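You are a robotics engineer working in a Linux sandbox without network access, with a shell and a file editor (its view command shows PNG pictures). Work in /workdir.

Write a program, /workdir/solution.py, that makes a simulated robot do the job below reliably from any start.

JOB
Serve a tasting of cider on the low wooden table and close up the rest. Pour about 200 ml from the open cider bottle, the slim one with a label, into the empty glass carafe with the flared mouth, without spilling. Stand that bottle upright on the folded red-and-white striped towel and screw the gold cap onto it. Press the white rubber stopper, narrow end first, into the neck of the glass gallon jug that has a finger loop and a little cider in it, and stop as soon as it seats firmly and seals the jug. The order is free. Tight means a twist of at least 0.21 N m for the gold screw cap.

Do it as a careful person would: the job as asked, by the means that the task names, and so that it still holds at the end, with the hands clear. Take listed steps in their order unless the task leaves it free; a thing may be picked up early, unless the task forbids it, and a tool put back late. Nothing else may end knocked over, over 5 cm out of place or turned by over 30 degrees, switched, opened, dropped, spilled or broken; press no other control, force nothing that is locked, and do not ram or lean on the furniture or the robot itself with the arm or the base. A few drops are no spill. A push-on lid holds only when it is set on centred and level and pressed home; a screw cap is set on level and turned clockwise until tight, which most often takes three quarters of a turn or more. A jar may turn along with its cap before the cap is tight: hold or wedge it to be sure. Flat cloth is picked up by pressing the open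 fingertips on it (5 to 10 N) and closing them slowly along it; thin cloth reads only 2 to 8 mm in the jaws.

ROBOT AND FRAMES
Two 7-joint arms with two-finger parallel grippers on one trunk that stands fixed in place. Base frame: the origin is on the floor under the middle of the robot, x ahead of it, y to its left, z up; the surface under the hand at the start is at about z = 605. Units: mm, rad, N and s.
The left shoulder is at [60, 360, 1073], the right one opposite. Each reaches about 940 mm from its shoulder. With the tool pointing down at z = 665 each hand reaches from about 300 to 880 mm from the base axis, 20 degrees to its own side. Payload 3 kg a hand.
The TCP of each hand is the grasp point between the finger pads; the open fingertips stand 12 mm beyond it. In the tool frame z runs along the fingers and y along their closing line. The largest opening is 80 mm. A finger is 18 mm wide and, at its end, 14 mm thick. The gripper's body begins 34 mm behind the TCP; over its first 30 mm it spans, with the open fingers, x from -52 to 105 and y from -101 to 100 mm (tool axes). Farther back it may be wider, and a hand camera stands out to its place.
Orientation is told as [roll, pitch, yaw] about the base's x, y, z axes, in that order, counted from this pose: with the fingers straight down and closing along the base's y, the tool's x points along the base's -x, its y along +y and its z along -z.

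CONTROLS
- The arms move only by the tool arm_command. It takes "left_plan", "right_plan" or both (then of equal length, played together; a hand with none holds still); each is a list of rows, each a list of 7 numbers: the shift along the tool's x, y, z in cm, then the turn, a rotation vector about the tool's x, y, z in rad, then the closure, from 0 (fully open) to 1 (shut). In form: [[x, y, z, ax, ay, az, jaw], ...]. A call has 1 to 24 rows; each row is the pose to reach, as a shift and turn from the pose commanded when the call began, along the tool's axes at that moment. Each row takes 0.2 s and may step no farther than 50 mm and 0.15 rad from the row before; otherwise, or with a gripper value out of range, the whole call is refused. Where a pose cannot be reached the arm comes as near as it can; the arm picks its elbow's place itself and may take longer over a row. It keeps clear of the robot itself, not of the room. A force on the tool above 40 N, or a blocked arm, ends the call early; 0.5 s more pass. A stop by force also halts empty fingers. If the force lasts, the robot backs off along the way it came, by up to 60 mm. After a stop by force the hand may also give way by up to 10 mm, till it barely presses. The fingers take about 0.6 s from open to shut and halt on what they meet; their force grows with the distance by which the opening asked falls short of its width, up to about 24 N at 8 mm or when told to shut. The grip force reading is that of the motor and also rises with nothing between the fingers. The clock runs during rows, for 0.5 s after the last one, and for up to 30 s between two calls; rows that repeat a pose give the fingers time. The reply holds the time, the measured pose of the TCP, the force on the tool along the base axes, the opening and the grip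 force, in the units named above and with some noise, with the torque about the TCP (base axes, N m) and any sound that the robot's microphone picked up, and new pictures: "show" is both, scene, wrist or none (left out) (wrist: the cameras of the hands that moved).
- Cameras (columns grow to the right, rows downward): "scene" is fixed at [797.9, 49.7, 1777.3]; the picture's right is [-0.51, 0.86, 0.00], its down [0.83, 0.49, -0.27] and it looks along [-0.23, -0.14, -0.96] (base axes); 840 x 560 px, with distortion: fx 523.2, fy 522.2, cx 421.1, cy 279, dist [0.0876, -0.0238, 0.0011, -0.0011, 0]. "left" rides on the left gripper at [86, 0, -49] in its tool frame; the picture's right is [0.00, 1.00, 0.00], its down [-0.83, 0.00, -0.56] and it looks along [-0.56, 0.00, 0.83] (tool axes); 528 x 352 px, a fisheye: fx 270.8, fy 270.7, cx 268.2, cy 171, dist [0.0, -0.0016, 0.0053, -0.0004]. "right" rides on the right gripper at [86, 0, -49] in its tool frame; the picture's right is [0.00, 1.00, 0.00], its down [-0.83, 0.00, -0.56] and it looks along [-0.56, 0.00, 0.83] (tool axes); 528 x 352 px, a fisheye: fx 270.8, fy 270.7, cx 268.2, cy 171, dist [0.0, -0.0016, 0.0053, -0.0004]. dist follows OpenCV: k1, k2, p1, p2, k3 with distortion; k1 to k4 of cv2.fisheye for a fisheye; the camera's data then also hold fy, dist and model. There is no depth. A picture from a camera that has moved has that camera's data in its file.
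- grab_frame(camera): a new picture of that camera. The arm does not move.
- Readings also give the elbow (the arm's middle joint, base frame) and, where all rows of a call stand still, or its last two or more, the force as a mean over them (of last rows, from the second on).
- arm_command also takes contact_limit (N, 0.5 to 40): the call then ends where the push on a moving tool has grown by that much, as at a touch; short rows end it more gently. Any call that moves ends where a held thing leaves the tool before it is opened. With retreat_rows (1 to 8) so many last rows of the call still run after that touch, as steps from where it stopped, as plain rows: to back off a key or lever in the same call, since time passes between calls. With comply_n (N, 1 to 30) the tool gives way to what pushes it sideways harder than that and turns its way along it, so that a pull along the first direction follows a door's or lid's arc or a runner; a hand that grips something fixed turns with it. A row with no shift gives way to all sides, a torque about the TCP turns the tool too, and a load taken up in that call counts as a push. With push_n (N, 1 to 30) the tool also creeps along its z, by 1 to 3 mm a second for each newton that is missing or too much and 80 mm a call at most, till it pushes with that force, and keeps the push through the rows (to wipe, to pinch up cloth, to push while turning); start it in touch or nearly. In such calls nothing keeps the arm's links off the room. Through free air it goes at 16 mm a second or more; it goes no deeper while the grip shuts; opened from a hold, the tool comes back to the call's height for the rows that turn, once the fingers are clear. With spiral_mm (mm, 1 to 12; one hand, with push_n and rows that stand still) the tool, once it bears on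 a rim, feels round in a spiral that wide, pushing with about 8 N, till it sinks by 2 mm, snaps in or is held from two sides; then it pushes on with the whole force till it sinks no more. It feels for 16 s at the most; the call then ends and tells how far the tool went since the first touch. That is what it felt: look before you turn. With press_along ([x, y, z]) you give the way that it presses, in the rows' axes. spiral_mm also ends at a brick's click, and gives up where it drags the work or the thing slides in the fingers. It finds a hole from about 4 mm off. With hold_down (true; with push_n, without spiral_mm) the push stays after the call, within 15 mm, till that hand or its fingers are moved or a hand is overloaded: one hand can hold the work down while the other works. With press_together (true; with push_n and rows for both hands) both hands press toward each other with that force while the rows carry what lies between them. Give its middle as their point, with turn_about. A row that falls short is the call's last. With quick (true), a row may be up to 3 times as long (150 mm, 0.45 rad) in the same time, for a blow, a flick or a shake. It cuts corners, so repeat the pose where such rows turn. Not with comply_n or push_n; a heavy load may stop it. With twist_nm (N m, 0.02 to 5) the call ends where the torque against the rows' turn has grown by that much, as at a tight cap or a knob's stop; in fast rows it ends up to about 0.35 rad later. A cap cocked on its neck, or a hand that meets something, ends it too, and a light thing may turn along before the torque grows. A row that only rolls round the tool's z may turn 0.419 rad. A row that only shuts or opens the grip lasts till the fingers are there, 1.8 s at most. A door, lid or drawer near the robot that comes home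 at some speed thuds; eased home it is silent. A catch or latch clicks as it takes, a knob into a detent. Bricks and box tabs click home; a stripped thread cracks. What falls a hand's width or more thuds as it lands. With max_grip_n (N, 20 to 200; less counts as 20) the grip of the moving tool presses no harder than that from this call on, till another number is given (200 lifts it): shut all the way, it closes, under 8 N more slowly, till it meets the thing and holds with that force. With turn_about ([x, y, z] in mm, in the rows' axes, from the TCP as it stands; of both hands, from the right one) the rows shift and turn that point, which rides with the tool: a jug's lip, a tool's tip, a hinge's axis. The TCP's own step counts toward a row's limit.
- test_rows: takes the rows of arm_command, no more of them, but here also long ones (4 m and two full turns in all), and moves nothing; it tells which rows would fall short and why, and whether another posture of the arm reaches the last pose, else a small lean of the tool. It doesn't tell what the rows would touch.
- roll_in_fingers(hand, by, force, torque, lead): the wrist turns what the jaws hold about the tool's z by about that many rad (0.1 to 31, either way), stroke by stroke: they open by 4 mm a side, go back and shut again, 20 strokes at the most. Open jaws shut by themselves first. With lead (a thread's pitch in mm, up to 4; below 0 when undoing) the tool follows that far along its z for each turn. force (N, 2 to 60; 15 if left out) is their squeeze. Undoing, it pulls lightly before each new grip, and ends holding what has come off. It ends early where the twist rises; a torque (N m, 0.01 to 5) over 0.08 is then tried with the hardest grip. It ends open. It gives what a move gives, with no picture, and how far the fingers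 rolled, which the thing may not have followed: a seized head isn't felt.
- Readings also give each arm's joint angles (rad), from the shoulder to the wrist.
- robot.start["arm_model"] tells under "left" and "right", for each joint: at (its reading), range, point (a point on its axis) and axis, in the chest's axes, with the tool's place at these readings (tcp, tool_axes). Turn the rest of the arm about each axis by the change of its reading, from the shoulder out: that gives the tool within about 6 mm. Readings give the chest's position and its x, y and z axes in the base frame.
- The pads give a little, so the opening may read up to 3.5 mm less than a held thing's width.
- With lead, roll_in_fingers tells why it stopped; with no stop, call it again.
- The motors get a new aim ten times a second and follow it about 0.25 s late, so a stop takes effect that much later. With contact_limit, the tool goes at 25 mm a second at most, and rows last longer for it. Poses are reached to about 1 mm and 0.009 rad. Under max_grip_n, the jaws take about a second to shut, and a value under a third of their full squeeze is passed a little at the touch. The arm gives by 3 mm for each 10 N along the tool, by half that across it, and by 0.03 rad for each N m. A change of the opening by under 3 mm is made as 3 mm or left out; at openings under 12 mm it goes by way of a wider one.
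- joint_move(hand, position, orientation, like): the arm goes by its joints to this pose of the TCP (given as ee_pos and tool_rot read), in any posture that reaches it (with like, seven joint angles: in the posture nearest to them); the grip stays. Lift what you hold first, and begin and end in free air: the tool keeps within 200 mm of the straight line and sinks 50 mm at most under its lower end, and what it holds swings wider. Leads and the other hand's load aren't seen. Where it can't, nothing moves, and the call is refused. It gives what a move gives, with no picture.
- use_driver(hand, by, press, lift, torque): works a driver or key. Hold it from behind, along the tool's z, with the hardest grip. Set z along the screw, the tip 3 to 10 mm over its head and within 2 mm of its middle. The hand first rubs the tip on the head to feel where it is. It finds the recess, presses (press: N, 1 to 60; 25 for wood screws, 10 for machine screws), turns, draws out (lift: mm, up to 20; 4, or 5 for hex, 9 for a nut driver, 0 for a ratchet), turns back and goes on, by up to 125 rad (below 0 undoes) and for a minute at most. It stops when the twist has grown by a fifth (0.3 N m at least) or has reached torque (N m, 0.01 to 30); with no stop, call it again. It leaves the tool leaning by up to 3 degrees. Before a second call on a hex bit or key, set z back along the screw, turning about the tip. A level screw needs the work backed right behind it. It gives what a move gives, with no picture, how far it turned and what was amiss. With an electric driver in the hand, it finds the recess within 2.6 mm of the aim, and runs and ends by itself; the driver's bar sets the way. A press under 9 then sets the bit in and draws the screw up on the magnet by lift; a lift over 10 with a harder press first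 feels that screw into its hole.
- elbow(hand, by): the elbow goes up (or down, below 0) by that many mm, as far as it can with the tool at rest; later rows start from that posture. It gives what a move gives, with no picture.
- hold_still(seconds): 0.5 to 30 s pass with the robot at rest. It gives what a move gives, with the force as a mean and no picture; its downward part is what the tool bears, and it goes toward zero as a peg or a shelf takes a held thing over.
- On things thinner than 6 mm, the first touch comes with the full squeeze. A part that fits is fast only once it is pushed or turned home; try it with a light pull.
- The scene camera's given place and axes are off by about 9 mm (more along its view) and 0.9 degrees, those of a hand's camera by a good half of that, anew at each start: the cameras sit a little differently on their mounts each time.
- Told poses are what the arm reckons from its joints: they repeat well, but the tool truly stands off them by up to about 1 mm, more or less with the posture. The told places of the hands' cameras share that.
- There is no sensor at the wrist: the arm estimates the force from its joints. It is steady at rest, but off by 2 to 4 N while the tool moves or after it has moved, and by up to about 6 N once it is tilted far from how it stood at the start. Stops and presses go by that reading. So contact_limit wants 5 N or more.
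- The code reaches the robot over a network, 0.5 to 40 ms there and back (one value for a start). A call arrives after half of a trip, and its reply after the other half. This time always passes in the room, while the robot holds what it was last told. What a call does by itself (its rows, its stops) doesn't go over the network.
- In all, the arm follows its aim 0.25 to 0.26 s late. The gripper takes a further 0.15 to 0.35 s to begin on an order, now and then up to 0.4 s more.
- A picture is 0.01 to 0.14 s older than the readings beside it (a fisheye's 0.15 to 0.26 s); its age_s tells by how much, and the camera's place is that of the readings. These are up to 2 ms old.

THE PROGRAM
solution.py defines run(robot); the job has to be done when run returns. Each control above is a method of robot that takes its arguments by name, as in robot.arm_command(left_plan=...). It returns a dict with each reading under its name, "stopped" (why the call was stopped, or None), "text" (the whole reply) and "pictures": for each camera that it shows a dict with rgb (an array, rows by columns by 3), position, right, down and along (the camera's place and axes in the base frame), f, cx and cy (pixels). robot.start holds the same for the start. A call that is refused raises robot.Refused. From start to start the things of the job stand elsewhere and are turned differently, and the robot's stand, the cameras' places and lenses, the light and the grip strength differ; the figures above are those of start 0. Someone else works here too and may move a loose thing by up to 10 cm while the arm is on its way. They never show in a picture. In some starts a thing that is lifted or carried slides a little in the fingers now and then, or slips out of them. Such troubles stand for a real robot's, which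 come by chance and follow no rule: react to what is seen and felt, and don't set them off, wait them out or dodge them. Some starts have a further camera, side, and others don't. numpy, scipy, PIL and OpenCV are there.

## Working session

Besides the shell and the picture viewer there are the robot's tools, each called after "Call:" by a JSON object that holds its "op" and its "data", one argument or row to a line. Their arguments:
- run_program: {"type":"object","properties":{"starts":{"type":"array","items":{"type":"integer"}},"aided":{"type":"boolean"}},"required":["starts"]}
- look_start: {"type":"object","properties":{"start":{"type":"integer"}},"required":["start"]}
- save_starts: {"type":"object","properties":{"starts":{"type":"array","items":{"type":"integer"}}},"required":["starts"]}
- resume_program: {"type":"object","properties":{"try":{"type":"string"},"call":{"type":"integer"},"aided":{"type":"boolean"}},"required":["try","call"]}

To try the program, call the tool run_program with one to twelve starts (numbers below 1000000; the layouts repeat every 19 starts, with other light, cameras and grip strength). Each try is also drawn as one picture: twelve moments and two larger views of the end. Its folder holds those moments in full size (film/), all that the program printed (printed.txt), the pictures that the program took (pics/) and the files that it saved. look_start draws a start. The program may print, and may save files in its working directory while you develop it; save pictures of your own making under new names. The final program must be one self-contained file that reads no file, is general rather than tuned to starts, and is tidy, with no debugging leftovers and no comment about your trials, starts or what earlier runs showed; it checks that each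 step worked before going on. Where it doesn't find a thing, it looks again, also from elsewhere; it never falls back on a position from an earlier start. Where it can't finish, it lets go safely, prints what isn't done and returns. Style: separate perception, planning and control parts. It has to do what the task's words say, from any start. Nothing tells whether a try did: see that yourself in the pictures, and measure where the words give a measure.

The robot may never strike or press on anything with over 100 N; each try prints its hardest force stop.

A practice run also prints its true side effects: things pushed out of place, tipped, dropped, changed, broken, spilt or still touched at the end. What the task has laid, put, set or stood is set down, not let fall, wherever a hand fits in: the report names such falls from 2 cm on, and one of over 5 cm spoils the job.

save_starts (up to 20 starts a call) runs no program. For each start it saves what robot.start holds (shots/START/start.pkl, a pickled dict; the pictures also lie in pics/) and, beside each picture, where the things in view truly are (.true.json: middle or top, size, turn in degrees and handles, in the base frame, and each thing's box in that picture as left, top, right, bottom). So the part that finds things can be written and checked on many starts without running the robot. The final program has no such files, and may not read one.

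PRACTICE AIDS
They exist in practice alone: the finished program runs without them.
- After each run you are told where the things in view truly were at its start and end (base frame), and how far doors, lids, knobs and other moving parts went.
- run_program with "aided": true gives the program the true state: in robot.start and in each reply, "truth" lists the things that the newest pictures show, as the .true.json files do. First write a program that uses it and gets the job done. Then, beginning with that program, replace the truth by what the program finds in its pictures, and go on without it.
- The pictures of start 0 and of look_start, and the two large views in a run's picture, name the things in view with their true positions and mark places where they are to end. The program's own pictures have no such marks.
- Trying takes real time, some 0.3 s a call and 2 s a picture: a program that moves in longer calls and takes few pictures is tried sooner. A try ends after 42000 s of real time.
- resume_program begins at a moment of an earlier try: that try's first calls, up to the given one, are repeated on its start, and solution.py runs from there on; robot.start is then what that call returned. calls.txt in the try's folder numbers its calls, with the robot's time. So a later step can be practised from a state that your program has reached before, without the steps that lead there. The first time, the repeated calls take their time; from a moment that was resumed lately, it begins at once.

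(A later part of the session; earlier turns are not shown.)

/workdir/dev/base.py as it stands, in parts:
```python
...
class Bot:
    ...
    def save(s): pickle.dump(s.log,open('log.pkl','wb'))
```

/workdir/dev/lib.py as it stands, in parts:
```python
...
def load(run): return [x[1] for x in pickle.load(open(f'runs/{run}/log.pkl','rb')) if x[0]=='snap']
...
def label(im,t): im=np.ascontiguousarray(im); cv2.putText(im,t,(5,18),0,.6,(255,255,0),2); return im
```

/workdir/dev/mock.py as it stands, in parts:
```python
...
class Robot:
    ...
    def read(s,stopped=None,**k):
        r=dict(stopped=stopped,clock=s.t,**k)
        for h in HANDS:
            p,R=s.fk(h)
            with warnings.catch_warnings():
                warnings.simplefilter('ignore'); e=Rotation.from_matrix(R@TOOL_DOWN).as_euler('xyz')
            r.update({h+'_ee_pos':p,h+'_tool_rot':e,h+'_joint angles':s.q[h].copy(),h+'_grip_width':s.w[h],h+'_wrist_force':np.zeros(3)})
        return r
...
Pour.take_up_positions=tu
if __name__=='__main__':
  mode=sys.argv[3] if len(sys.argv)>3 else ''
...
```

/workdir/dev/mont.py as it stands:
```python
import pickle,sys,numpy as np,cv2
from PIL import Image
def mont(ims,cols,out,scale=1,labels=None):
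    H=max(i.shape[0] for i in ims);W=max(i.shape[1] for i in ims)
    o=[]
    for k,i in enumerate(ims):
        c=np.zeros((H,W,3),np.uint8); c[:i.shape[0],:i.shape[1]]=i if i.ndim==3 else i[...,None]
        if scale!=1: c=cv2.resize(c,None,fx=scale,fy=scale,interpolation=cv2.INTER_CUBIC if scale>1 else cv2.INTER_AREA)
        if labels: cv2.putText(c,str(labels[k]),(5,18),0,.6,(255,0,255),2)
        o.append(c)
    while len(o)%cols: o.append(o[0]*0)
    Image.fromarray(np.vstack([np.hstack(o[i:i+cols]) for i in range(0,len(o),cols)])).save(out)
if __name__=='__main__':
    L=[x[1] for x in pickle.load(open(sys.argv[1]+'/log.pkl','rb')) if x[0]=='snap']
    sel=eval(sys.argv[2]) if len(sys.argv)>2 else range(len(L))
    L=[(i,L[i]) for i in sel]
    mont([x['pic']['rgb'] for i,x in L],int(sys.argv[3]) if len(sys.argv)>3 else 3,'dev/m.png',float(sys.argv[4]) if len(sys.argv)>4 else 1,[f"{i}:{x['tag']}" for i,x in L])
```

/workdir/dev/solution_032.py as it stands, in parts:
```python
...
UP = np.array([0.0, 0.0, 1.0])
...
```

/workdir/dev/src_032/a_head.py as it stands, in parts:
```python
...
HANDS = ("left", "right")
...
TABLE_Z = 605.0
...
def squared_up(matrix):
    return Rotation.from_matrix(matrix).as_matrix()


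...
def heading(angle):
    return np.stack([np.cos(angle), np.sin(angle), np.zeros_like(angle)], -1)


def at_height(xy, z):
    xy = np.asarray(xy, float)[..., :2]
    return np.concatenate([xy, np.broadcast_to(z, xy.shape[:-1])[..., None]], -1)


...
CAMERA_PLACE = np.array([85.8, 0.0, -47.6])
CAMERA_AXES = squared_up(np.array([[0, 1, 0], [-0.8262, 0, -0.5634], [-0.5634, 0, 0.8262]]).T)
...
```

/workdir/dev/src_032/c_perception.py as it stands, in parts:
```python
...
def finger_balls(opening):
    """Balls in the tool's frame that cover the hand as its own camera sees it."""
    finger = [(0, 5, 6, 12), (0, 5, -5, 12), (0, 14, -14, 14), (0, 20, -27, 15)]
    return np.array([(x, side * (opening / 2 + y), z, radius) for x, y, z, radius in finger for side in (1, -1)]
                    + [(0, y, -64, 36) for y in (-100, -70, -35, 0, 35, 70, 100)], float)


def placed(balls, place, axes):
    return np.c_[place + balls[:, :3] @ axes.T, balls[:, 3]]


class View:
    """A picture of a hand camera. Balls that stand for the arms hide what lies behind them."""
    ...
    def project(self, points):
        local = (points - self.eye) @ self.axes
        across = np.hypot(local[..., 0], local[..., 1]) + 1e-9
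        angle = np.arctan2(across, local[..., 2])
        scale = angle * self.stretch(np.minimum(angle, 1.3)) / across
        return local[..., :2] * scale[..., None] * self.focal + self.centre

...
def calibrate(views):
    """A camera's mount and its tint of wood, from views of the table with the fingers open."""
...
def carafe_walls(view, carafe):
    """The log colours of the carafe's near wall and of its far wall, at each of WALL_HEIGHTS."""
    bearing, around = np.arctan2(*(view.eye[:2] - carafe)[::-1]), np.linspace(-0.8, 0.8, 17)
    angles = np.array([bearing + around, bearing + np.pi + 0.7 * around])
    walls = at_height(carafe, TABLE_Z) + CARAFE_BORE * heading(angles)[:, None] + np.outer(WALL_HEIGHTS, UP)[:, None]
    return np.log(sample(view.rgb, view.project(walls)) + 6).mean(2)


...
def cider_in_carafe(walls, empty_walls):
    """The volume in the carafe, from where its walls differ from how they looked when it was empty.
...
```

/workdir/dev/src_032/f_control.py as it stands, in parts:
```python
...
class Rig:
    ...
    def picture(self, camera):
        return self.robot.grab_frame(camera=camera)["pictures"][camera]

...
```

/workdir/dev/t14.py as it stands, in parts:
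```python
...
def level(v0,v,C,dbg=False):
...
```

```bash
cd /workdir && cat src/f_control.py src/g_cell.py; sed -n 95,150p runs/032_start303/calls.txt
```

```text
# ----------------------------------------------------------------------------------------------
# Control
# ----------------------------------------------------------------------------------------------

FULL_OPENING = 80.0
FINGER_WIDTH = 18.0
FINGERTIPS = 12.0         # beyond the TCP


class Rig:
    """The robot's controls in terms of poses in the base frame."""

    def __init__(self, robot):
        self.robot = robot
        self.readings = robot.start
        self.arms = {hand: Arm(robot.start, hand) for hand in HANDS}
        self.closure = {hand: 0.0 for hand in HANDS}
        self.sounds = ""

    def call(self, control, **arguments):
        """Run a control, keep its readings and return why it was cut short, if it was."""
        try:
            self.readings = getattr(self.robot, control)(**arguments)
        except self.robot.Refused as refusal:
            raise Trouble(f"the robot refused a move ({refusal})") from refusal
        self.sounds += str(self.readings.get("heard") or "")
        return self.readings["stopped"]

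    def pose(self, hand):
        attitude = Rotation.from_euler("xyz", self.readings[hand + "_tool_rot"]).as_matrix()
        return np.array(self.readings[hand + "_ee_pos"]), attitude @ TOOL_DOWN

    def posture(self, hand):
        return np.array(self.readings[hand + "_joint angles"])

    def opening(self, hand):
        return self.readings[hand + "_grip_width"]

    def force(self, hand):
        return np.array(self.readings[hand + "_wrist_force"])

    def rest(self, seconds=0.5):
        self.call("hold_still", seconds=seconds)

    def picture(self, camera):
        return self.robot.grab_frame(camera=camera)["pictures"][camera]

    def rows(self, hand, steps, **options):
        """Play steps (shift in mm, turn in rad; tool axes). Returns why they were cut short, if they were."""
        plan = [[*map(float, np.asarray(step[:3]) / 10), *map(float, step[3:]), self.closure[hand]] for step in steps]
        return self.call("arm_command", **{hand + "_plan": plan}, **options)

    def grip(self, hand, opening):
        self.closure[hand] = float(1 - opening / FULL_OPENING)
        self.rows(hand, np.zeros((3, 6)))
        return self.opening(hand)

    def glide(self, hand, route, speed=150.0, spin=0.55, **options):
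        """Go through the poses in straight lines, easing in and out. Returns why it stopped, if it did."""
        poses = [self.pose(hand), *route]
        legs = [(b[0] - a[0], turn_vector(a[1].T @ b[1])) for a, b in zip(poses, poses[1:])]
        ends = np.cumsum(1e-3 + (np.linalg.norm(legs, axis=-1) / [speed, spin]).max(1))
        count = int(np.ceil(ends[-1] / 0.2)) + (2 if ends[-1] > 0.4 else 0)
        pace = np.minimum(np.minimum(np.arange(1, count + 1), np.arange(count, 0, -1)), 3.0)
        aims = []
        for progress in np.interp(np.cumsum(pace) / pace.sum() * ends[-1], np.r_[0, ends], np.arange(len(poses))):
            leg = min(int(progress), len(legs) - 1)
            shift, swing = np.multiply(legs[leg], progress - leg)
            aims.append((poses[leg][0] + shift, poses[leg][1] @ turn(swing)))
        place, axes = poses[0]
        for batch in np.array_split(np.arange(count), int(np.ceil(count / 20))):
            steps = [np.r_[axes.T @ (aims[i][0] - place), turn_vector(axes.T @ aims[i][1])] for i in batch]
            if self.rows(hand, steps, **options):
                return self.readings["stopped"]
            place, axes = aims[batch[-1]]
        return None

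    def miss(self, hand, place, axes):
        here, tool = self.pose(hand)
        return np.linalg.norm(place - here), np.linalg.norm(turn_vector(tool.T @ axes))

    def go(self, hand, route, within=1.5, **options):
        """Glide along the route and correct the last pose till it is within so many mm."""
        if self.glide(hand, route, **options):
            raise Trouble(f"the {hand} hand met something on its way")
        for _ in range(3):
            shift, swing = self.miss(hand, *route[-1])
            if shift > 25 or swing > 0.15:
                raise Trouble(f"the {hand} hand fell short of a pose")
            if max(shift, swing * 150) < within:
                break
            self.glide(hand, route[-1:])

    def lower(self, hand, lowest):
        """Go down till what the hand holds stands firm. A jolt can feign one touch, so it takes two that agree."""
        touches = [np.inf]
        for _ in range(4):
            place, axes = self.pose(hand)
            if not self.glide(hand, [(at_height(place, lowest), axes)], speed=12, contact_limit=6):
                return False
            touches.append(self.pose(hand)[0][2])
            if touches[-2] - touches[-1] < 6:
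                break
        return True

    def swing(self, hand, postures):
        """Go through the postures by the joints, in hops short enough to keep to the planned way."""
        arm = self.arms[hand]
        for goal in postures:
            here = self.posture(hand)
            hops = int(np.ceil(np.abs(goal - here).max() / 0.8))
            for share in np.arange(1, hops + 1) / hops:
                q = here + (goal - here) * share
                place, axes = (part[0] for part in arm.forward(q)[:2])
                with warnings.catch_warnings():
                    warnings.filterwarnings("ignore", "Gimbal lock")
                    attitude = Rotation.from_matrix(axes @ TOOL_DOWN).as_euler("xyz")
                if self.call("joint_move", hand=hand, position=place.tolist(), orientation=attitude.tolist(),
                             like=q.tolist()):
                    raise Trouble(f"the {hand} arm met something on its way")


# ----------------------------------------------------------------------------------------------
# The workcell: what is known of the table, kept up to date by looking, and safe moves on it
# ----------------------------------------------------------------------------------------------

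# Views of the left camera as (eye, target, picture's down); the right camera's are their mirror image.
SURVEY = np.array([((560, 400, 1150), (620, 130, 605), (0.3, -1, 0)),
                   ((600, 170, 1130), (600, 40, 605), (-0.2, -1, 0)),
                   ((400, 230, 1200), (660, 60, 605), (1, -0.3, 0)),
                   ((470, 20, 1160), (660, 0, 605), (1, 0, 0)),
                   ((420, -40, 1130), (600, 120, 605), (0.5, 1, 0))])
SECOND_SURVEY = np.array([((640, 420, 1200), (700, 200, 605), (0, -1, 0)),
                          ((680, 200, 1220), (720, 100, 605), (0, -1, 0)),
                          ((380, 330, 1130), (560, 200, 605), (1, -0.6, 0))])
OVERVIEW = np.array([(540, 430, 1170), (620, 40, 605), (0.2, -1, 0)])
ASIDE = np.array([400.0, 480.0, 1150.0])
SEARCH_ORDER = ("carboy", "jug", "carafe", "bottle", "towel", "stopper", "cap")
EMPTY_FINGERS = 10.0


def mirrored(points, hand):
    return points * [1, SIDE[hand], 1]


class Workcell:
    def __init__(self, robot):
        self.rig = Rig(robot)
        self.cameras = {hand: () for hand in HANDS}
        self.places = {}          # of the things that stand on the table
        self.gripped = {}         # hand: name of what it grips
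        self.slides = {}          # hand: how far that thing has slid in the fingers
        self.lean = None          # at which the right hand has to set down a closure that it holds awkwardly
        self.doubted = set()      # things that have to be looked for again
        self.steady = set()       # things that were doubted in this step and had not moved
        self.missed = []          # a name for each search that found nothing
        self.worktop = None       # outline of the table top

    def carries(self, hand):
        return hand in self.gripped and self.gripped[hand] not in self.places

    def free_hands(self):
        return [hand for hand in HANDS if hand not in self.gripped]

    def hold(self, hand):
        return GRIPS[self.gripped[hand]].stance(self.slides[hand])

    def held(self, hand):
        """The stance of the gripped thing in the base frame."""
        (place, axes), hold = self.rig.pose(hand), self.hold(hand)
        return Stance(place + axes @ hold.foot, axes @ hold.axis)

    def load(self, hand):
        return self.hold(hand).balls(SHAPES[self.gripped[hand]]) if self.carries(hand) else NO_BALLS

    def body(self, hand):
        return self.rig.arms[hand].body(self.rig.posture(hand), self.load(hand))

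    def doubt(self, name, reason):
        """Mark a thing to be looked for again, and return the trouble to raise."""
        self.doubted.add(name)
        return Trouble(reason)

    def place(self, name):
        if name in self.places:
            return self.places[name]
        if self.missed.count(name) > 1:
            raise Hopeless(f"the {name} is nowhere to be seen on the table")
        raise self.doubt(name, f"the {name} was not found")

    def foot(self, name):
        return at_height(self.place(name), floor_under(self.place(name), self.places))

    def free_spots(self, near, ignoring, elbowroom=0.0):
        """Places on the table that are well clear of the things; near ones with that much room come first."""
        spots = area_grid(TABLE_AREA, 45.0).reshape(-1, 2)
        others = {name: xy for name, xy in self.places.items() if name != ignoring}
        inland = np.array([cv2.pointPolygonTest(self.worktop, tuple(spot), True) for spot in spots])
        spots = spots[(inland > 65) & apart_from(spots, others, 70)]
        if not len(spots):
            raise NoWay("there is no free place on the table")
        glass = glass_balls(others)
        room = (np.linalg.norm(spots[:, None] - glass[:, :2], axis=-1) - glass[:, 3]).min(1, initial=elbowroom)
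        return spots[np.argsort(np.linalg.norm(spots - near[:2], axis=1) - 4 * room)]

    # Moving

    def planner(self, hand, lifting=None, other_balls=None):
        """A planner for the hand as it is, or as it will be once it has lifted the thing named."""
        obstacles = [("unseen" if name in self.doubted and name in GLASSWARE[:3] else name, xy)
                     for name, xy in self.places.items() if name != lifting]
        load = self.load(hand)
        if lifting and not self.carries(hand):
            load = GRIPS[lifting].stance().balls(SHAPES[lifting])
        other_balls = self.body(OTHER[hand]) if other_balls is None else other_balls
        return Planner(self.rig.arms[hand], self.rig.posture(hand), obstacles, other_balls, load)

    def enter(self, planner, hand, choices, cost=None):
        """Swing the arm into the first posture of the best choice that it can get to, and return its option."""
        choices = planner.ranked(choices, cost)
        for index in range(min(len(choices), 12)):
            path = planner.joint_path(choices.first[index])
            if path is not None:
                self.rig.swing(hand, path)
                return choices.option[index]
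        raise NoWay(f"the {hand} arm has no free way to its work")

    def rise(self, hand):
        """Take the hand straight up from among the glassware, as far as the arm can."""
        pose = self.rig.pose(hand)
        planner = Planner(self.rig.arms[hand], self.rig.posture(hand), [], self.body(OTHER[hand]))
        for height in np.arange(CLEAR_Z - pose[0][2], 15, -50):
            if len(planner.following(planner.staying(), [raised(pose, height)])):
                self.rig.go(hand, [raised(pose, height)], within=10)
                return

    def stand_by(self, hand):
        """Take the hand out of the way, to where its camera overlooks the table."""
        place, axes = looking(*mirrored(OVERVIEW, hand))
        if self.rig.miss(hand, place, axes)[0] > 20:
            self.rise(hand)
            planner = self.planner(hand)
            self.enter(planner, hand, planner.entering(place, axes[None], 24))

    # Looking

    def view(self, hand):
        rig = self.rig
        links = rig.arms[hand].body(rig.posture(hand))[len(TOOL_BALLS):]
        in_hand = np.vstack([finger_balls(rig.opening(hand)), self.load(hand)])
        balls = np.vstack([self.body(OTHER[hand]), links, placed(in_hand, *rig.pose(hand))])
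        return View(rig.picture(hand), *self.cameras[hand], balls=balls)

    def settled_view(self, hand):
        self.rig.rest()
        return self.view(hand)

    def sweep(self, hand, viewpoints):
        """Views from high above the table, with the other hand aside."""
        views = []
        for viewpoint in viewpoints:
            self.rig.go(hand, [looking(*mirrored(viewpoint, hand))], within=10, speed=200)
            views.append(self.settled_view(hand))
        self.rig.go(hand, [(mirrored(ASIDE, hand), TOOL_DOWN)], within=10, speed=200)
        return views

    def survey(self):
        """Calibrate both cameras and find everything, looking from further places if need be."""
        self.rig.go("right", [(mirrored(ASIDE, "right"), TOOL_DOWN)], within=10, speed=200)
        views = []
        for viewpoints in (SURVEY, SECOND_SURVEY):
            for hand in HANDS:
                swept = self.sweep(hand, viewpoints)
                self.cameras[hand] = self.cameras[hand] or calibrate(swept)
                views += [View(view.picture, *self.cameras[hand], view.balls) for view in swept]
            self.places = {}
            for name in SEARCH_ORDER:
                sighting = find(views, name, TABLE_AREA, self.places)
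                if sighting.score > FOUND:
                    self.places[name] = sighting.xy
            if all(name in self.places for name in SEARCH_ORDER[1:]):
                break
        if len(self.places) < 4:
            raise Trouble("too little was recognised on the table")
        self.worktop = find_worktop(views, self.places)

    def review(self, *hands):
        """Check by these cameras that nothing has been moved, and return their views."""
        self.rig.rest()
        views = [self.view(hand) for hand in hands]
        for name in set(self.places) - self.steady - set(self.gripped.values()):
            if seems_moved(views, name, self.places):
                self.doubted.add(name)
        if self.doubted:
            raise Trouble(f"the {' and the '.join(sorted(self.doubted))} did not stay in place")
        return views

    def confirm(self, views, name, reach=8.0):
        """Check that a thing is still there, and return the best sighting of it within reach."""
        sighting = find(views, name, area_around(self.place(name), reach), self.places)
        gone = sighting.score < GONE or np.linalg.norm(sighting.xy - self.places[name]) > 18
        if gone and sighting.shown > 0.6 and name not in self.steady:
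            raise self.doubt(name, f"the {name} is not where it was")
        return sighting

    def look_at(self, name, xy, earlier=()):
        """Bring the right camera to a clear view from above of a thing at xy."""
        self.rise("right")
        height = min(ENVELOPES[name][-1][1], 250)
        points = np.vstack([at_height(grid_around(xy, 60, 60), TABLE_Z + z) for z in (10, height)])
        others = {other: place for other, place in self.places.items() if other != name}
        blockers, planner = np.vstack([self.body("left"), glass_balls(others)]), self.planner("right")
        choices, cost, _ = plan_lookout(planner, points.mean(0), points, blockers, (0.9, 0.7, 1.1), (460, 560), earlier)
        self.enter(planner, "right", choices, cost)

    def locate(self, name):
        """Look for a thing from several sides: first near where it was, then all over the table."""
        last = self.places.get(name, np.reshape(TABLE_MIDDLE, (2, 2)).mean(1))
        known = {other: xy for other, xy in self.places.items() if other not in self.doubted}
        views, aim = [], last
        for area in [area_around(last, FARTHEST_MOVE)] * 2 * (name in self.places) + [TABLE_AREA] * 3:
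            self.look_at(name, aim, [view.eye for view in views])
            views.append(self.settled_view("right"))
            sighting = find(views, name, area, known)
            if sighting.score > FOUND and sighting.shown > (1.5 if name in GLASSWARE else 0.8):
                if np.linalg.norm(sighting.xy - last) < 12:
                    self.steady.add(name)
                self.places[name] = sighting.xy
                self.doubted.remove(name)
                return
            aim = sighting.xy if sighting.score > FOUND else last
        self.doubted.remove(name)
        self.missed.append(name)
        if name in CLOSURES:
            self.places.pop(name, None)
        raise Trouble(f"the {name} was not found")

    def regroup(self):
        """Take stock after any trouble: see what the hands still hold and look for what is in doubt."""
        for hand in list(self.gripped):
            self.check_hold(hand)
        for name in [name for name in SEARCH_ORDER if name in self.doubted]:
            if "left" not in self.gripped:
                self.stand_by("left")
            self.locate(name)

    # Holding

    def take_hold(self, hand, name, leeway=3.5):
        """Shut the fingers on a thing. Returns whether their opening shows that they have it."""
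        if abs(self.rig.grip(hand, 0.0) - GRIPS[name].width) > leeway:
            self.rig.grip(hand, FULL_OPENING)
            return False
        self.gripped[hand], self.slides[hand] = name, 0.0
        return True

    def let_go(self, hand):
        self.rig.grip(hand, FULL_OPENING)
        del self.gripped[hand]

    def lift(self, hand):
        """Raise the gripped thing till its foot is at carrying height. Returns whether nothing upset that."""
        self.places.pop(self.gripped[hand], None)
        missing = TABLE_Z + LIFT - self.held(hand).foot[2]
        upset = missing > 5 and self.rig.glide(hand, [raised(self.rig.pose(hand), missing)], speed=70)
        self.check_hold(hand)
        return not upset

    def check_hold(self, hand):
        """The stance of the held thing in the fingers, corrected if their opening or camera shows a slide."""
        name, opening = self.gripped[hand], self.rig.opening(hand)
        if opening < EMPTY_FINGERS:
            self.places[name] = self.rig.pose(hand)[0][:2]
            self.let_go(hand)
            raise self.doubt(name, f"the {name} slipped out of the fingers")
        if name != "bottle":
            self.slides[hand] = slide_of_closure(self.view(hand), name)
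        elif opening < GRIPS[name].width - 3.5:
            shape = SHAPES[name]
            self.slides[hand] = np.interp(-opening / 2, -shape.radii, shape.heights) + FINGER_WIDTH / 2 - GRASP_HEIGHT
        return self.hold(hand)

    def bottle_slide(self, view):
        """How much farther than is known the carried bottle has slid, by a view of the right camera."""
        stance = self.held("left")
        view = View(view.picture, view.mount, view.wood, view.balls[len(self.load("left")):])
        return (slide_by_outline if stance.axis[2] > 0.9 else slide_by_cider)(view, stance)


95 144.8 s grab_frame
96 144.8 s grab_frame
97 147.4 s arm_command
98 148.4 s hold_still
99 148.4 s grab_frame
100 148.4 s grab_frame
101 150.6 s arm_command
102 151.6 s hold_still
103 151.6 s grab_frame
104 151.7 s grab_frame
105 152.8 s arm_command
106 156.6 s arm_command
107 158.8 s arm_command
108 161.5 s arm_command
109 162.9 s joint_move
110 164.4 s joint_move
111 166.2 s joint_move
112 167.2 s hold_still
113 167.2 s grab_frame
114 169.2 s joint_move
115 170.9 s joint_move
116 172.6 s joint_move
117 173.6 s hold_still
118 173.6 s grab_frame
119 175.3 s joint_move
120 177.1 s joint_move
121 178.7 s joint_move
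122 180.4 s joint_move
123 182.6 s joint_move
124 184.0 s joint_move
125 184.7 s arm_command
126 185.7 s hold_still
127 185.7 s grab_frame
128 185.7 s grab_frame
129 188.3 s arm_command
130 189.3 s hold_still
131 189.3 s grab_frame
132 189.3 s grab_frame
133 191.5 s arm_command
134 192.5 s hold_still
135 192.5 s grab_frame
136 192.6 s grab_frame
137 193.7 s arm_command
138 194.4 s arm_command
139 197.9 s arm_command
140 199.4 s arm_command
141 201.1 s arm_command
142 201.1 s grab_frame
143 202.2 s hold_still
144 202.2 s grab_frame
145 207.1 s joint_move
146 208.6 s joint_move
147 210.0 s joint_move
148 212.3 s arm_command
149 213.3 s hold_still
150 213.3 s grab_frame
```

```bash
cd /workdir && cat > dev/level.py <<'EOF'
# python3 dev/level.py RUN carafe_x carafe_y : zoomed carafe before/after the pour with height ticks
import sys
exec(open('/workdir/dev/lib.py').read())
from PIL import Image
def pic(run,name):
    j=json.load(open(f'runs/{run}/pics/{name}.json')); j['rgb']=np.array(Image.open(f'runs/{run}/pics/{name}.png').convert('RGB'))
    for k in('position','right','down','along'): j[k]=np.array(j[k])
    return j
def own_balls(p,opening=80):
    A=squared_up(np.c_[p['right'],p['down'],p['along']])@CAMERA_AXES.T
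    return placed(finger_balls(opening),p['position']-A@CAMERA_PLACE,A)
def names(run,cam): return sorted(os.path.basename(f)[:-4] for f in glob.glob(f'runs/{run}/pics/*_{cam}.png'))
def cal(run,cam='right'):
    ps=[pic(run,n) for n in names(run,cam)[1:6]]
    return calibrate([View(p,balls=own_balls(p)) for p in ps])
def watch(run):
    ns=names(run,'right'); P=np.array([json.load(open(f'runs/{run}/pics/{n}.json'))['position'] for n in ns])
    d=cdist(P,P)<1.5; k=d.sum(1).argmax(); return [n for n,a in zip(ns,d[k]) if a]
if __name__=='__main__':
    run=sys.argv[1]; c=np.array([float(a) for a in sys.argv[2:4]])
    C=cal(run); ws=watch(run); print(C,ws)
    vs=[View(pic(run,n),*C) for n in ws]
    print('eye',vs[-1].eye,'dist',np.linalg.norm(vs[-1].eye[:2]-c))
    e=carafe_walls(vs[3],c)
    print([round(cider_in_carafe(carafe_walls(v,c),e)) for v in vs[3:]])
    out=[]
    for v in (vs[3],vs[-1]):
        K=7; m=v.project(at_height(c,TABLE_Z+25)); x0,y0=int(m[0]-62),int(m[1]-55)
        im=cv2.resize(np.pad(v.picture['rgb'],((100,100),(100,100),(0,0)))[y0+100:y0+210,x0+100:x0+224],None,fx=K,fy=K,interpolation=cv2.INTER_CUBIC)
        b=np.arctan2(*(v.eye[:2]-c)[::-1])
        for h in (0,6,20,30,37,50):
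            for a in (-1.45,0,1.45):
                p=(v.project(at_height(c,TABLE_Z+h)+(48 if h==0 else 45.3)*heading(np.array(b+a)))-[x0,y0]+.5)*K
                cv2.line(im,(int(p[0]-8),int(p[1])),(int(p[0]+8),int(p[1])),(255,0,255) if h!=37 else (0,200,255),1)
                cv2.putText(im,str(h),(int(p[0]+10),int(p[1]+4)),0,.4,(255,0,255),1)
        out.append(im)
    Image.fromarray(np.hstack(out)).save(f'/tmp/level_{run}.png')
EOF
python3 dev/level.py 032_start302 512 45; python3 dev/level.py 032_start303 627 10
```

```text
(array([-3.84,  5.48, 10.98, -0.01, -0.  , -0.02]), array([0.15, 0.23], dtype=float32)) ['147_right', '151_right', '154_right', '157_right', '159_right', '162_right', '164_right', '166_right', '168_right', '170_right', '172_right', '174_right', '176_right', '178_right', '180_right', '182_right', '184_right', '187_right', '189_right', '191_right', '193_right', '195_right', '197_right', '199_right', '201_right', '203_right', '205_right', '207_right', '209_right', '211_right', '215_right']
eye [ 381.6  -187.59  767.67] dist 266.6457061083996
[0, 0, 0, 0, 0, 0, 0, 0, 0, 0, 0, 0, 0, 0, 2, 30, 92, 75, 131, 105, 100, 111, 137, 156, 172, 169, 183, 189]
(array([-0.16, -2.42, -0.51, -0.01,  0.  , -0.01]), array([0.11, 0.23], dtype=float32)) ['175_right', '178_right', '182_right', '185_right', '187_right', '189_right', '191_right', '193_right', '195_right', '197_right', '199_right', '201_right', '203_right', '206_right', '208_right', '210_right', '212_right', '214_right', '216_right', '218_right', '220_right', '222_right', '224_right', '226_right', '228_right', '230_right', '232_right', '234_right', '236_right', '239_right', '241_right', '243_right', '246_right']
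eye [ 376.9  -287.61  774.06] dist 388.7438509953786
[0, 0, 0, 0, 0, 0, 0, 0, 5, 41, 61, 70, 78, 88, 88, 91, 105, 108, 116, 120, 139, 136, 148, 159, 161, 173, 176, 186, 188, 193]
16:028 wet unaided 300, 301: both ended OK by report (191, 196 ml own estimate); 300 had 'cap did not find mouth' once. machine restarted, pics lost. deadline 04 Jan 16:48
```

View /tmp/level_032_start302.png

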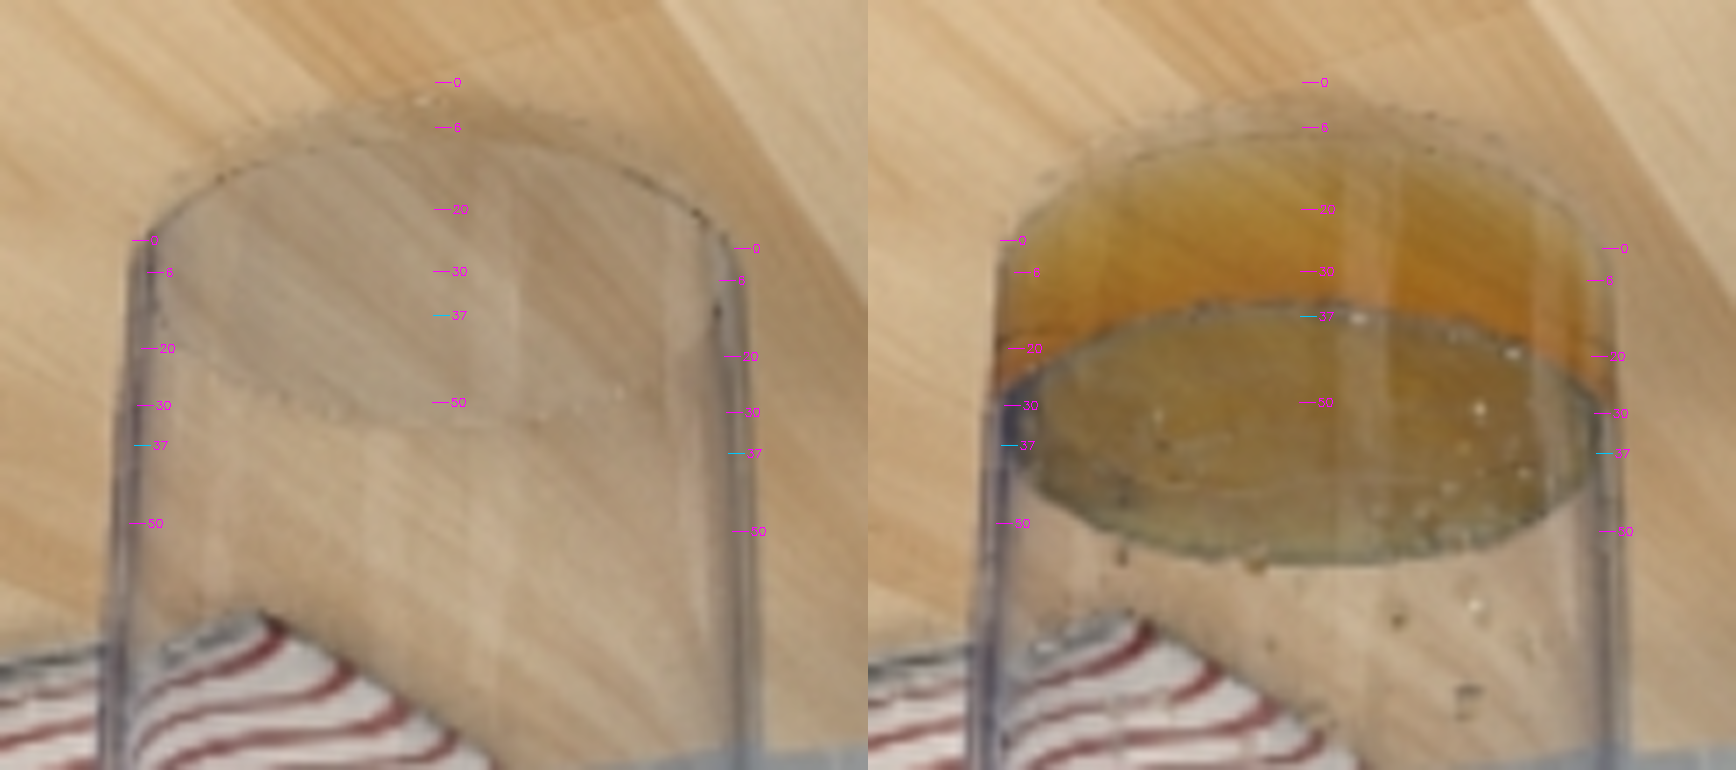

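View /tmp/level_032_start303.png

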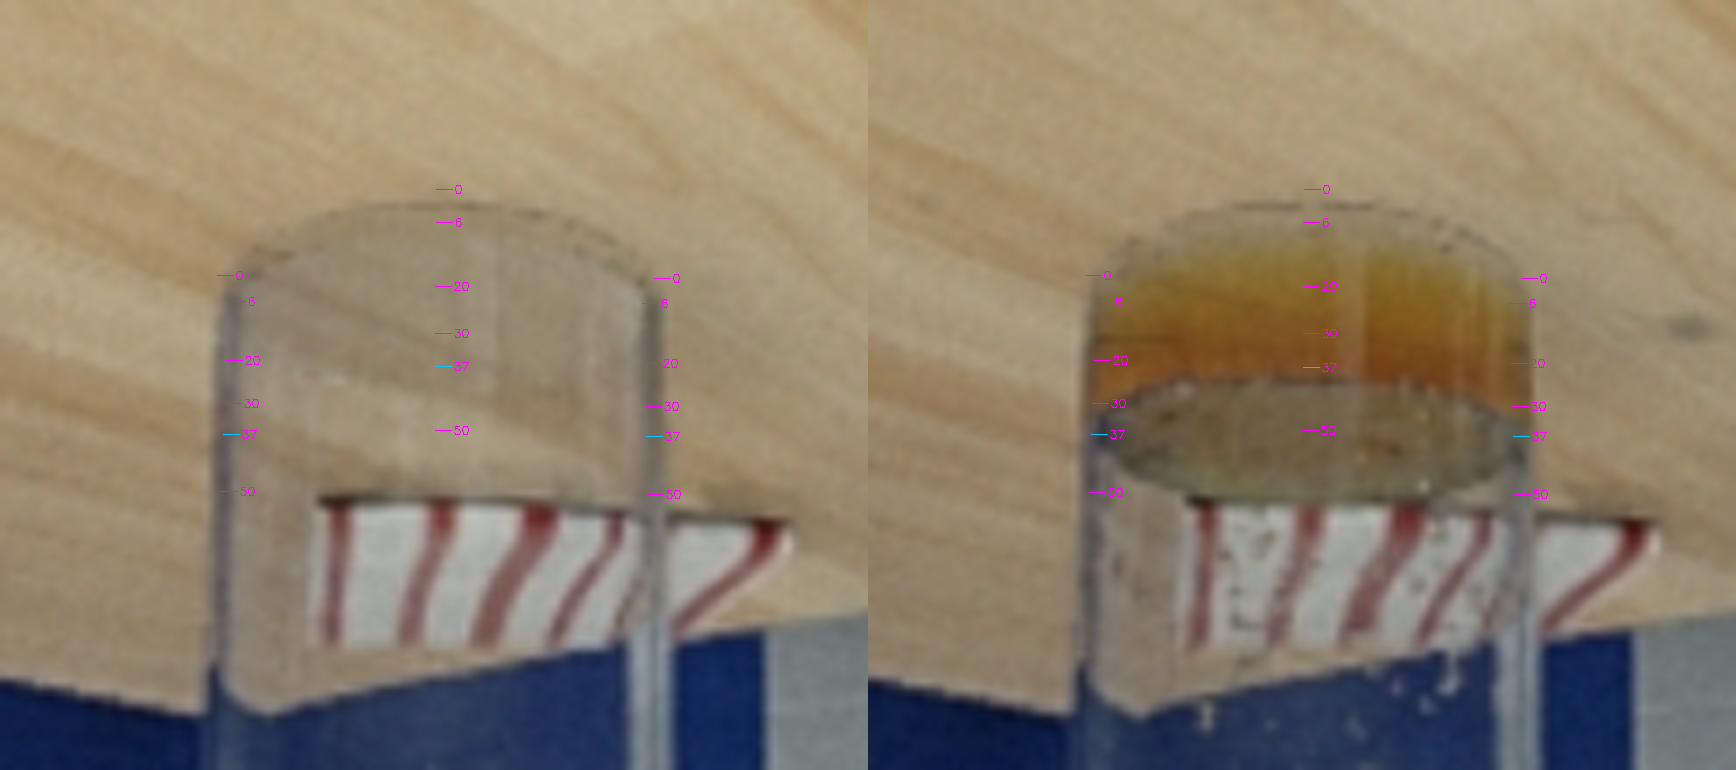

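```bash
cd /workdir && cat > /tmp/m.py <<'EOF'
import sys; sys.argv=['x']
src=open('/workdir/dev/level.py').read().split("if __name__")[0]; exec(src)
run='032_start302'
ims=[label(pic(run,n)['rgb'].copy(),n) for n in ['121_left','126_left','130_left','131_right','138_right','140_right','147_right','151_right','154_right','157_right','215_right','223_right','238_right','280_right','285_right','299_right']]
Image.fromarray(np.vstack([np.hstack(ims[i:i+4]) for i in range(0,16,4)])).save('/tmp/m.png')
C=cal(run); v=View(pic(run,'215_right'),*C); c=np.array([512.,45])
K=7; m=v.project(at_height(c,TABLE_Z+25)); x0,y0=int(m[0]-62),int(m[1]-55); b=np.arctan2(*(v.eye[:2]-c)[::-1])
H=np.arange(-10,60,.1)
for nm,a,ys in(('near',0,(138,302,318)),('far',np.pi,(428,566))):
    y=((v.project(at_height(c,TABLE_Z)+np.outer(H,UP)+45.3*heading(np.array(b+a)))-[x0,y0]+.5)*K)[:,1]
    print(nm,np.interp(ys,y,H))
EOF
python3 /tmp/m.py; grep -A8 '"carafe"' shots/0/pics/000_scene.true.json | head -30; python3 -c "
import json
for t in json.load(open('/workdir/shots/17/pics/000_scene.true.json'))['things']: print(t)"
```

```text
near [ 7.86 34.82 37.3 ]
far [ 9.17 36.46]
{"time_s": 0.0, "things": [{"name": "dry cider bottle", "centre": [743.0, 27.0, 745.0], "size": [74.0, 74.0, 280.0], "yaw": 164.0, "tilt": 0, "foot_top_z": [605.0, 885.0], "box": [405, 375, 445, 417]}, {"name": "carafe", "centre": [627.0, -2.0, 730.0], "size": [98.0, 98.0, 250.0], "yaw": 90.0, "tilt": 0, "foot_top_z": [605.0, 855.0], "box": [417, 306, 466, 368]}, {"name": "folded tea towel", "centre": [810.0, 210.0, 613.0], "size": [158.0, 164.0, 17.0], "yaw": -137.0, "tilt": 0, "foot_top_z": [605.0, 622.0], "box": [438, 429, 532, 525]}, {"name": "gallon jug with bung", "centre": [466.0, -342.0, 757.0], "size": [160.0, 156.0, 305.0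], "yaw": 36.0, "tilt": 0, "foot_top_z": [605.0, 910.0], "box": [299, 142, 383, 247]}]}
{'name': 'dry cider bottle', 'centre': [352.0, 158.0, 745.0], 'size': [74.0, 74.0, 280.0], 'yaw': -62.0, 'tilt': 0, 'foot_top_z': [605.0, 885.0], 'box': [408, 388, 446, 430]}
{'name': 'carafe', 'centre': [512.0, 45.0, 730.0], 'size': [98.0, 98.0, 250.0], 'yaw': -144.0, 'tilt': 0, 'foot_top_z': [605.0, 855.0], 'box': [371, 293, 419, 343]}
{'name': 'folded tea towel', 'centre': [712.0, 236.0, 613.0], 'size': [158.0, 164.0, 17.0], 'yaw': 88.0, 'tilt': 0, 'foot_top_z': [605.0, 622.0], 'box': [222, 293, 322, 390]}
{'name': 'gallon jug with bung', 'centre': [558.0, -287.0, 757.0], 'size': [160.0, 156.0, 305.0], 'yaw': -65.0, 'tilt': 0, 'foot_top_z': [605.0, 910.0], 'box': [429, 120, 509, 224]}
```

View /tmp/m.png

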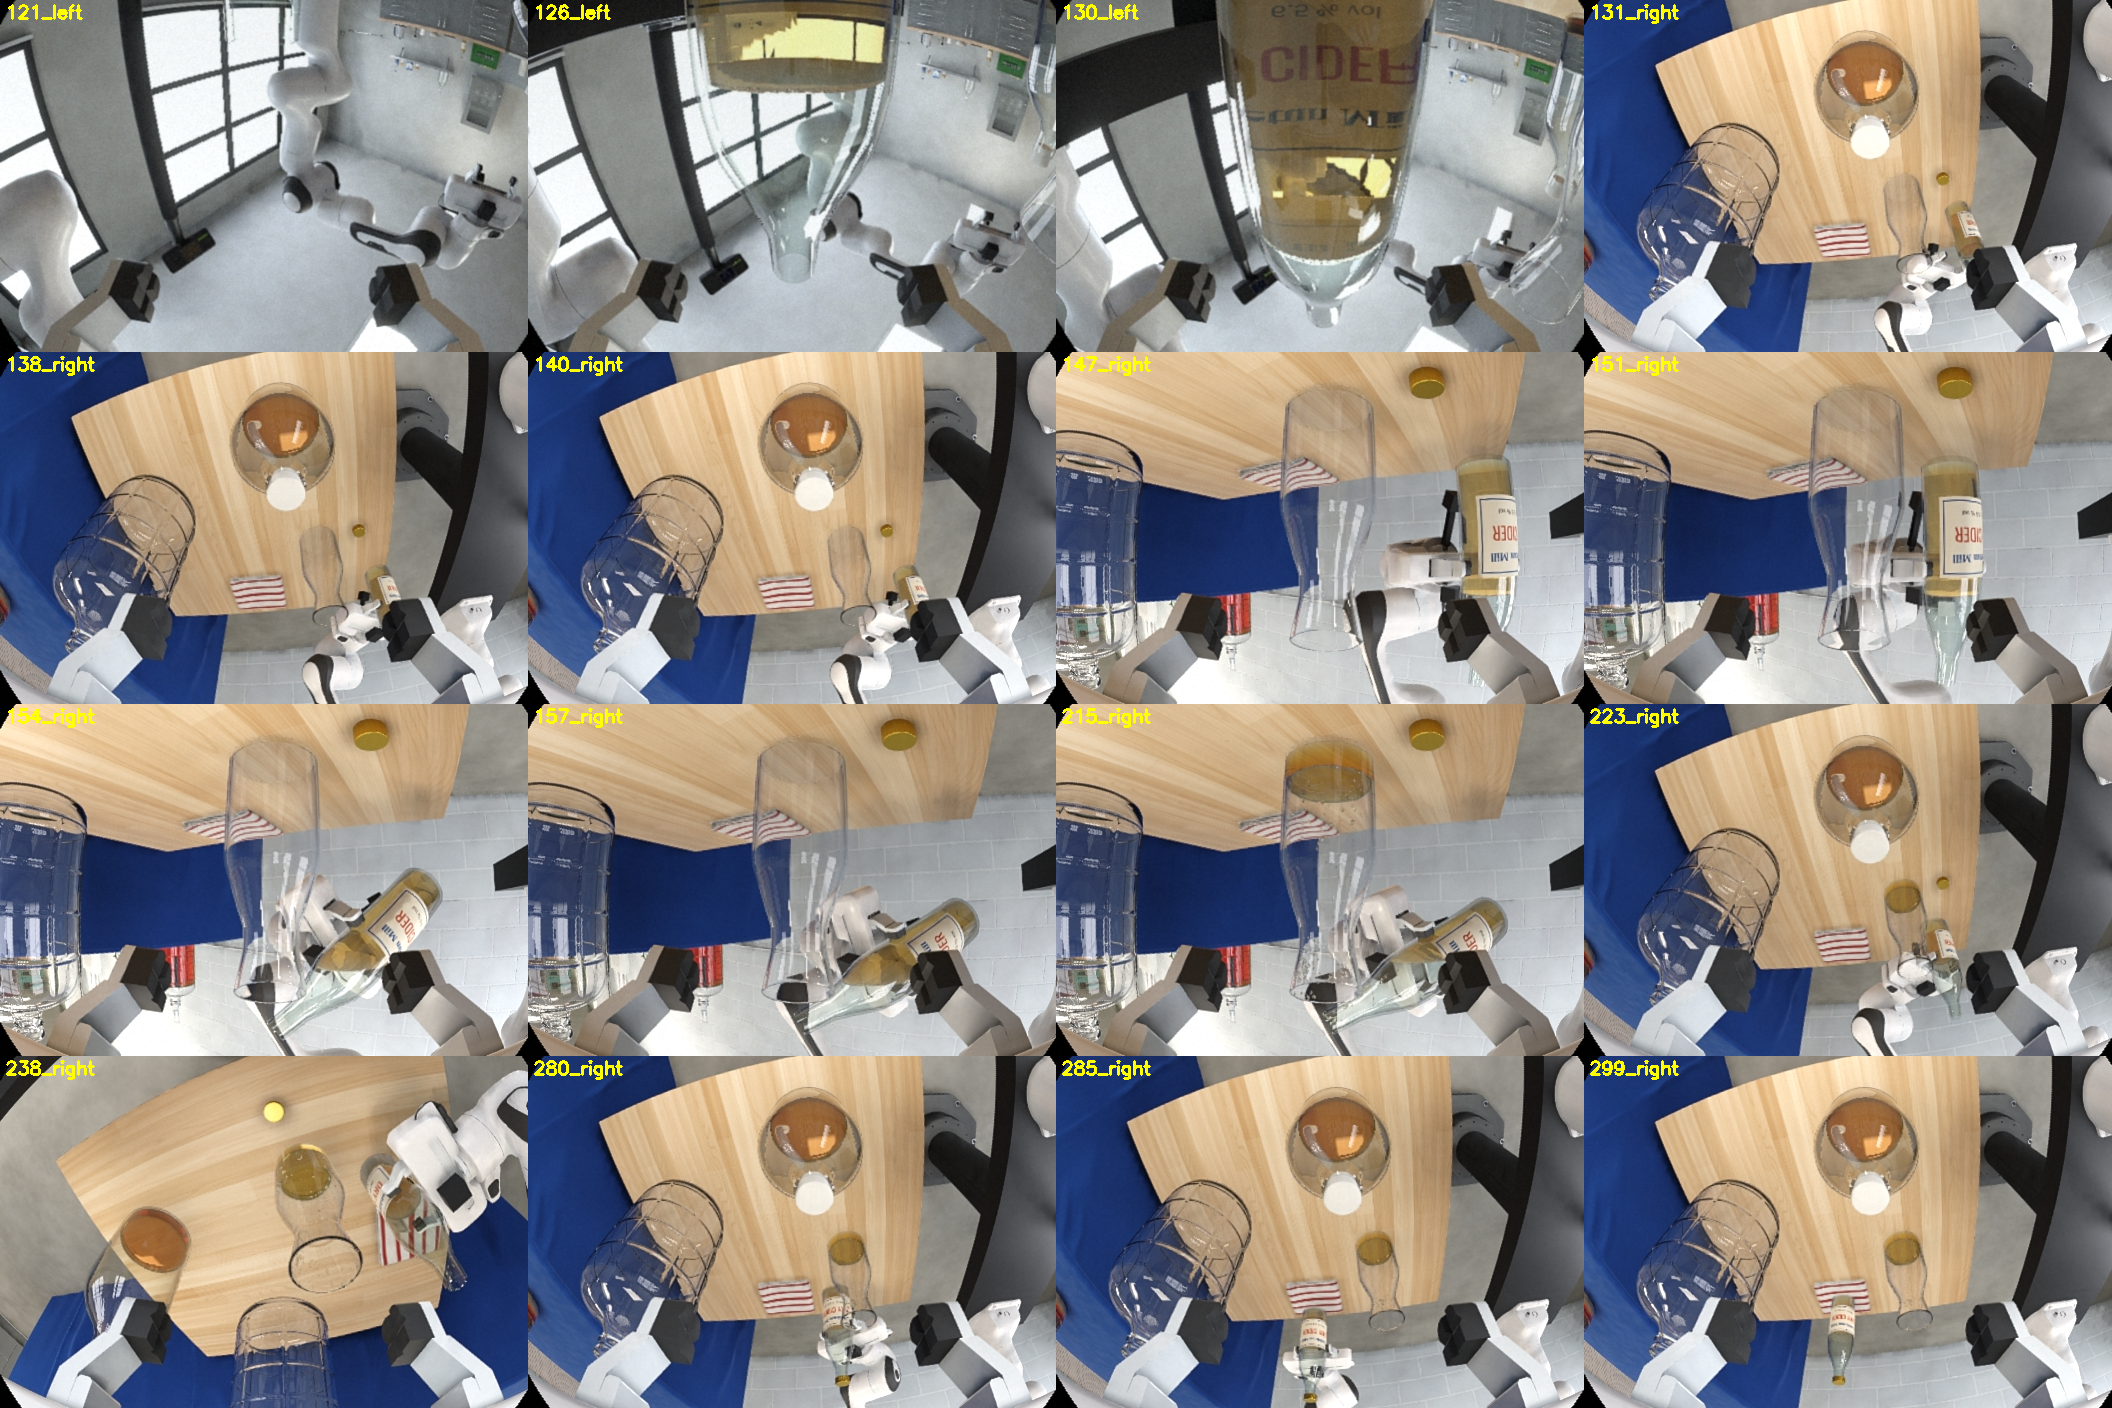

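```bash
cd /workdir && cat > /tmp/m.py <<'EOF'
import sys; sys.argv=['x']
src=open('/workdir/dev/level.py').read().split("if __name__")[0]; exec(src)
run='032_start303'
C={c:cal(run,c) for c in HANDS}
def tile(n,c,z,K,w,h,mid=130):
    v=View(pic(run,n),*C[n.split('_')[1]]); c=np.array(c,float)
    m=v.project(at_height(c,z+mid)); x0,y0=int(m[0]-w/2),int(m[1]-h/2)
    im=cv2.resize(np.pad(v.picture['rgb'],((300,300),(300,300),(0,0)))[y0+300:y0+300+h,x0+300:x0+300+w],None,fx=K,fy=K,interpolation=cv2.INTER_CUBIC)
    b=np.arctan2(*(v.eye[:2]-c)[::-1])
    for hh in list(range(0,200,10))+[280]:
        p=(v.project(at_height(c,z+hh)+(33.5 if hh<200 else 13)*heading(np.array(b)))-[x0,y0]+.5)*K
        cv2.line(im,(int(p[0]-6),int(p[1])),(int(p[0]+6),int(p[1])),(255,0,255),1)
        cv2.putText(im,str(hh),(int(p[0]+8),int(p[1]+4)),0,.35,(255,0,255),1)
    return label(im,n)
ims=[tile('154_left',(560,209),605,2,200,300,170),tile('045_left',(560,209),605,5,80,120),tile('323_left',(760,210),618,5,80,120),tile('324_right',(760,210),618,5,80,120)]
Image.fromarray(np.hstack(ims)).save('/tmp/m.png')
EOF
python3 /tmp/m.py; ls runs | grep -E "^01[0-6]"; cat dev/t13.py | head -40
```

```text
010_start16
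011_start16
012_start16
013_start16
014_start16
015_start16
016_start16
import pickle,sys,numpy as np,cv2
sys.path.insert(0,'dev')
from mont import mont
from cam import View,sample
L=[x[1] for x in pickle.load(open('runs/012_start16/log.pkl','rb')) if x[0]=='snap']
L0=[x[1] for x in pickle.load(open('runs/010_start16/log.pkl','rb')) if x[0]=='snap']
M=pickle.load(open('dev/fing.pkl','rb'))[1]
def unwrap(v,C,r,z0,z1,k=8):
    az=np.arctan2(*(v.p[:2]-C)[::-1]); u=np.arange(-55,55,1/k); z=np.arange(z1,z0,-1/k)
    a=az+np.arcsin(np.clip(u/r,-1,1)); ex=u-np.clip(u,-r,r)
    X=np.stack(np.broadcast_arrays(C[0]+r*np.cos(a)[None]-np.sin(az)*ex,C[1]+r*np.sin(a)[None]+np.cos(az)*ex,605+z[:,None]),-1)
    im=sample(v.rgb,v.project(X))
    return im
def ticks(im,z0,z1,k=8):
    im=im.copy()
    for z in range(z0//5*5+5,z1,5):
        y=int((z1-z)*k); cv2.line(im,(0,y),(25,y),(0,0,255),1); cv2.putText(im,str(z),(28,y+4),0,.4,(0,0,255)); cv2.line(im,(im.shape[1]//2-4,y),(im.shape[1]//2+4,y),(0,0,255),1)
    for u in(-48,-45,45,48,-37,-34,34,37): cv2.line(im,(int((u+55)*k),0),(int((u+55)*k),15),(0,0,255),1)
    return im
if __name__=='__main__':
    C=np.array([566,-33.])
    a=unwrap(View(L0[5]['pic'],M[16,'right']),C,46,-15,70); b=unwrap(View(L[39]['pic'],M[16,'right']),C,46,-15,70)
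    d=np.clip(128+200*np.log((b+4.)/(a+4.)),0,255).astype(np.uint8)
    B=np.array([445,-12.])
    e=unwrap(View(L0[30]['pic'],M[16,'right']),B,35,50,230,4);f=unwrap(View(L[39]['pic'],M[16,'right']),B,35,50,230,4)
    mont([ticks(a,-15,70),ticks(b,-15,70),ticks(d,-15,70),np.hstack([ticks(e,-10,170,4),ticks(f,-10,170,4)])],2,'dev/m.png')
```

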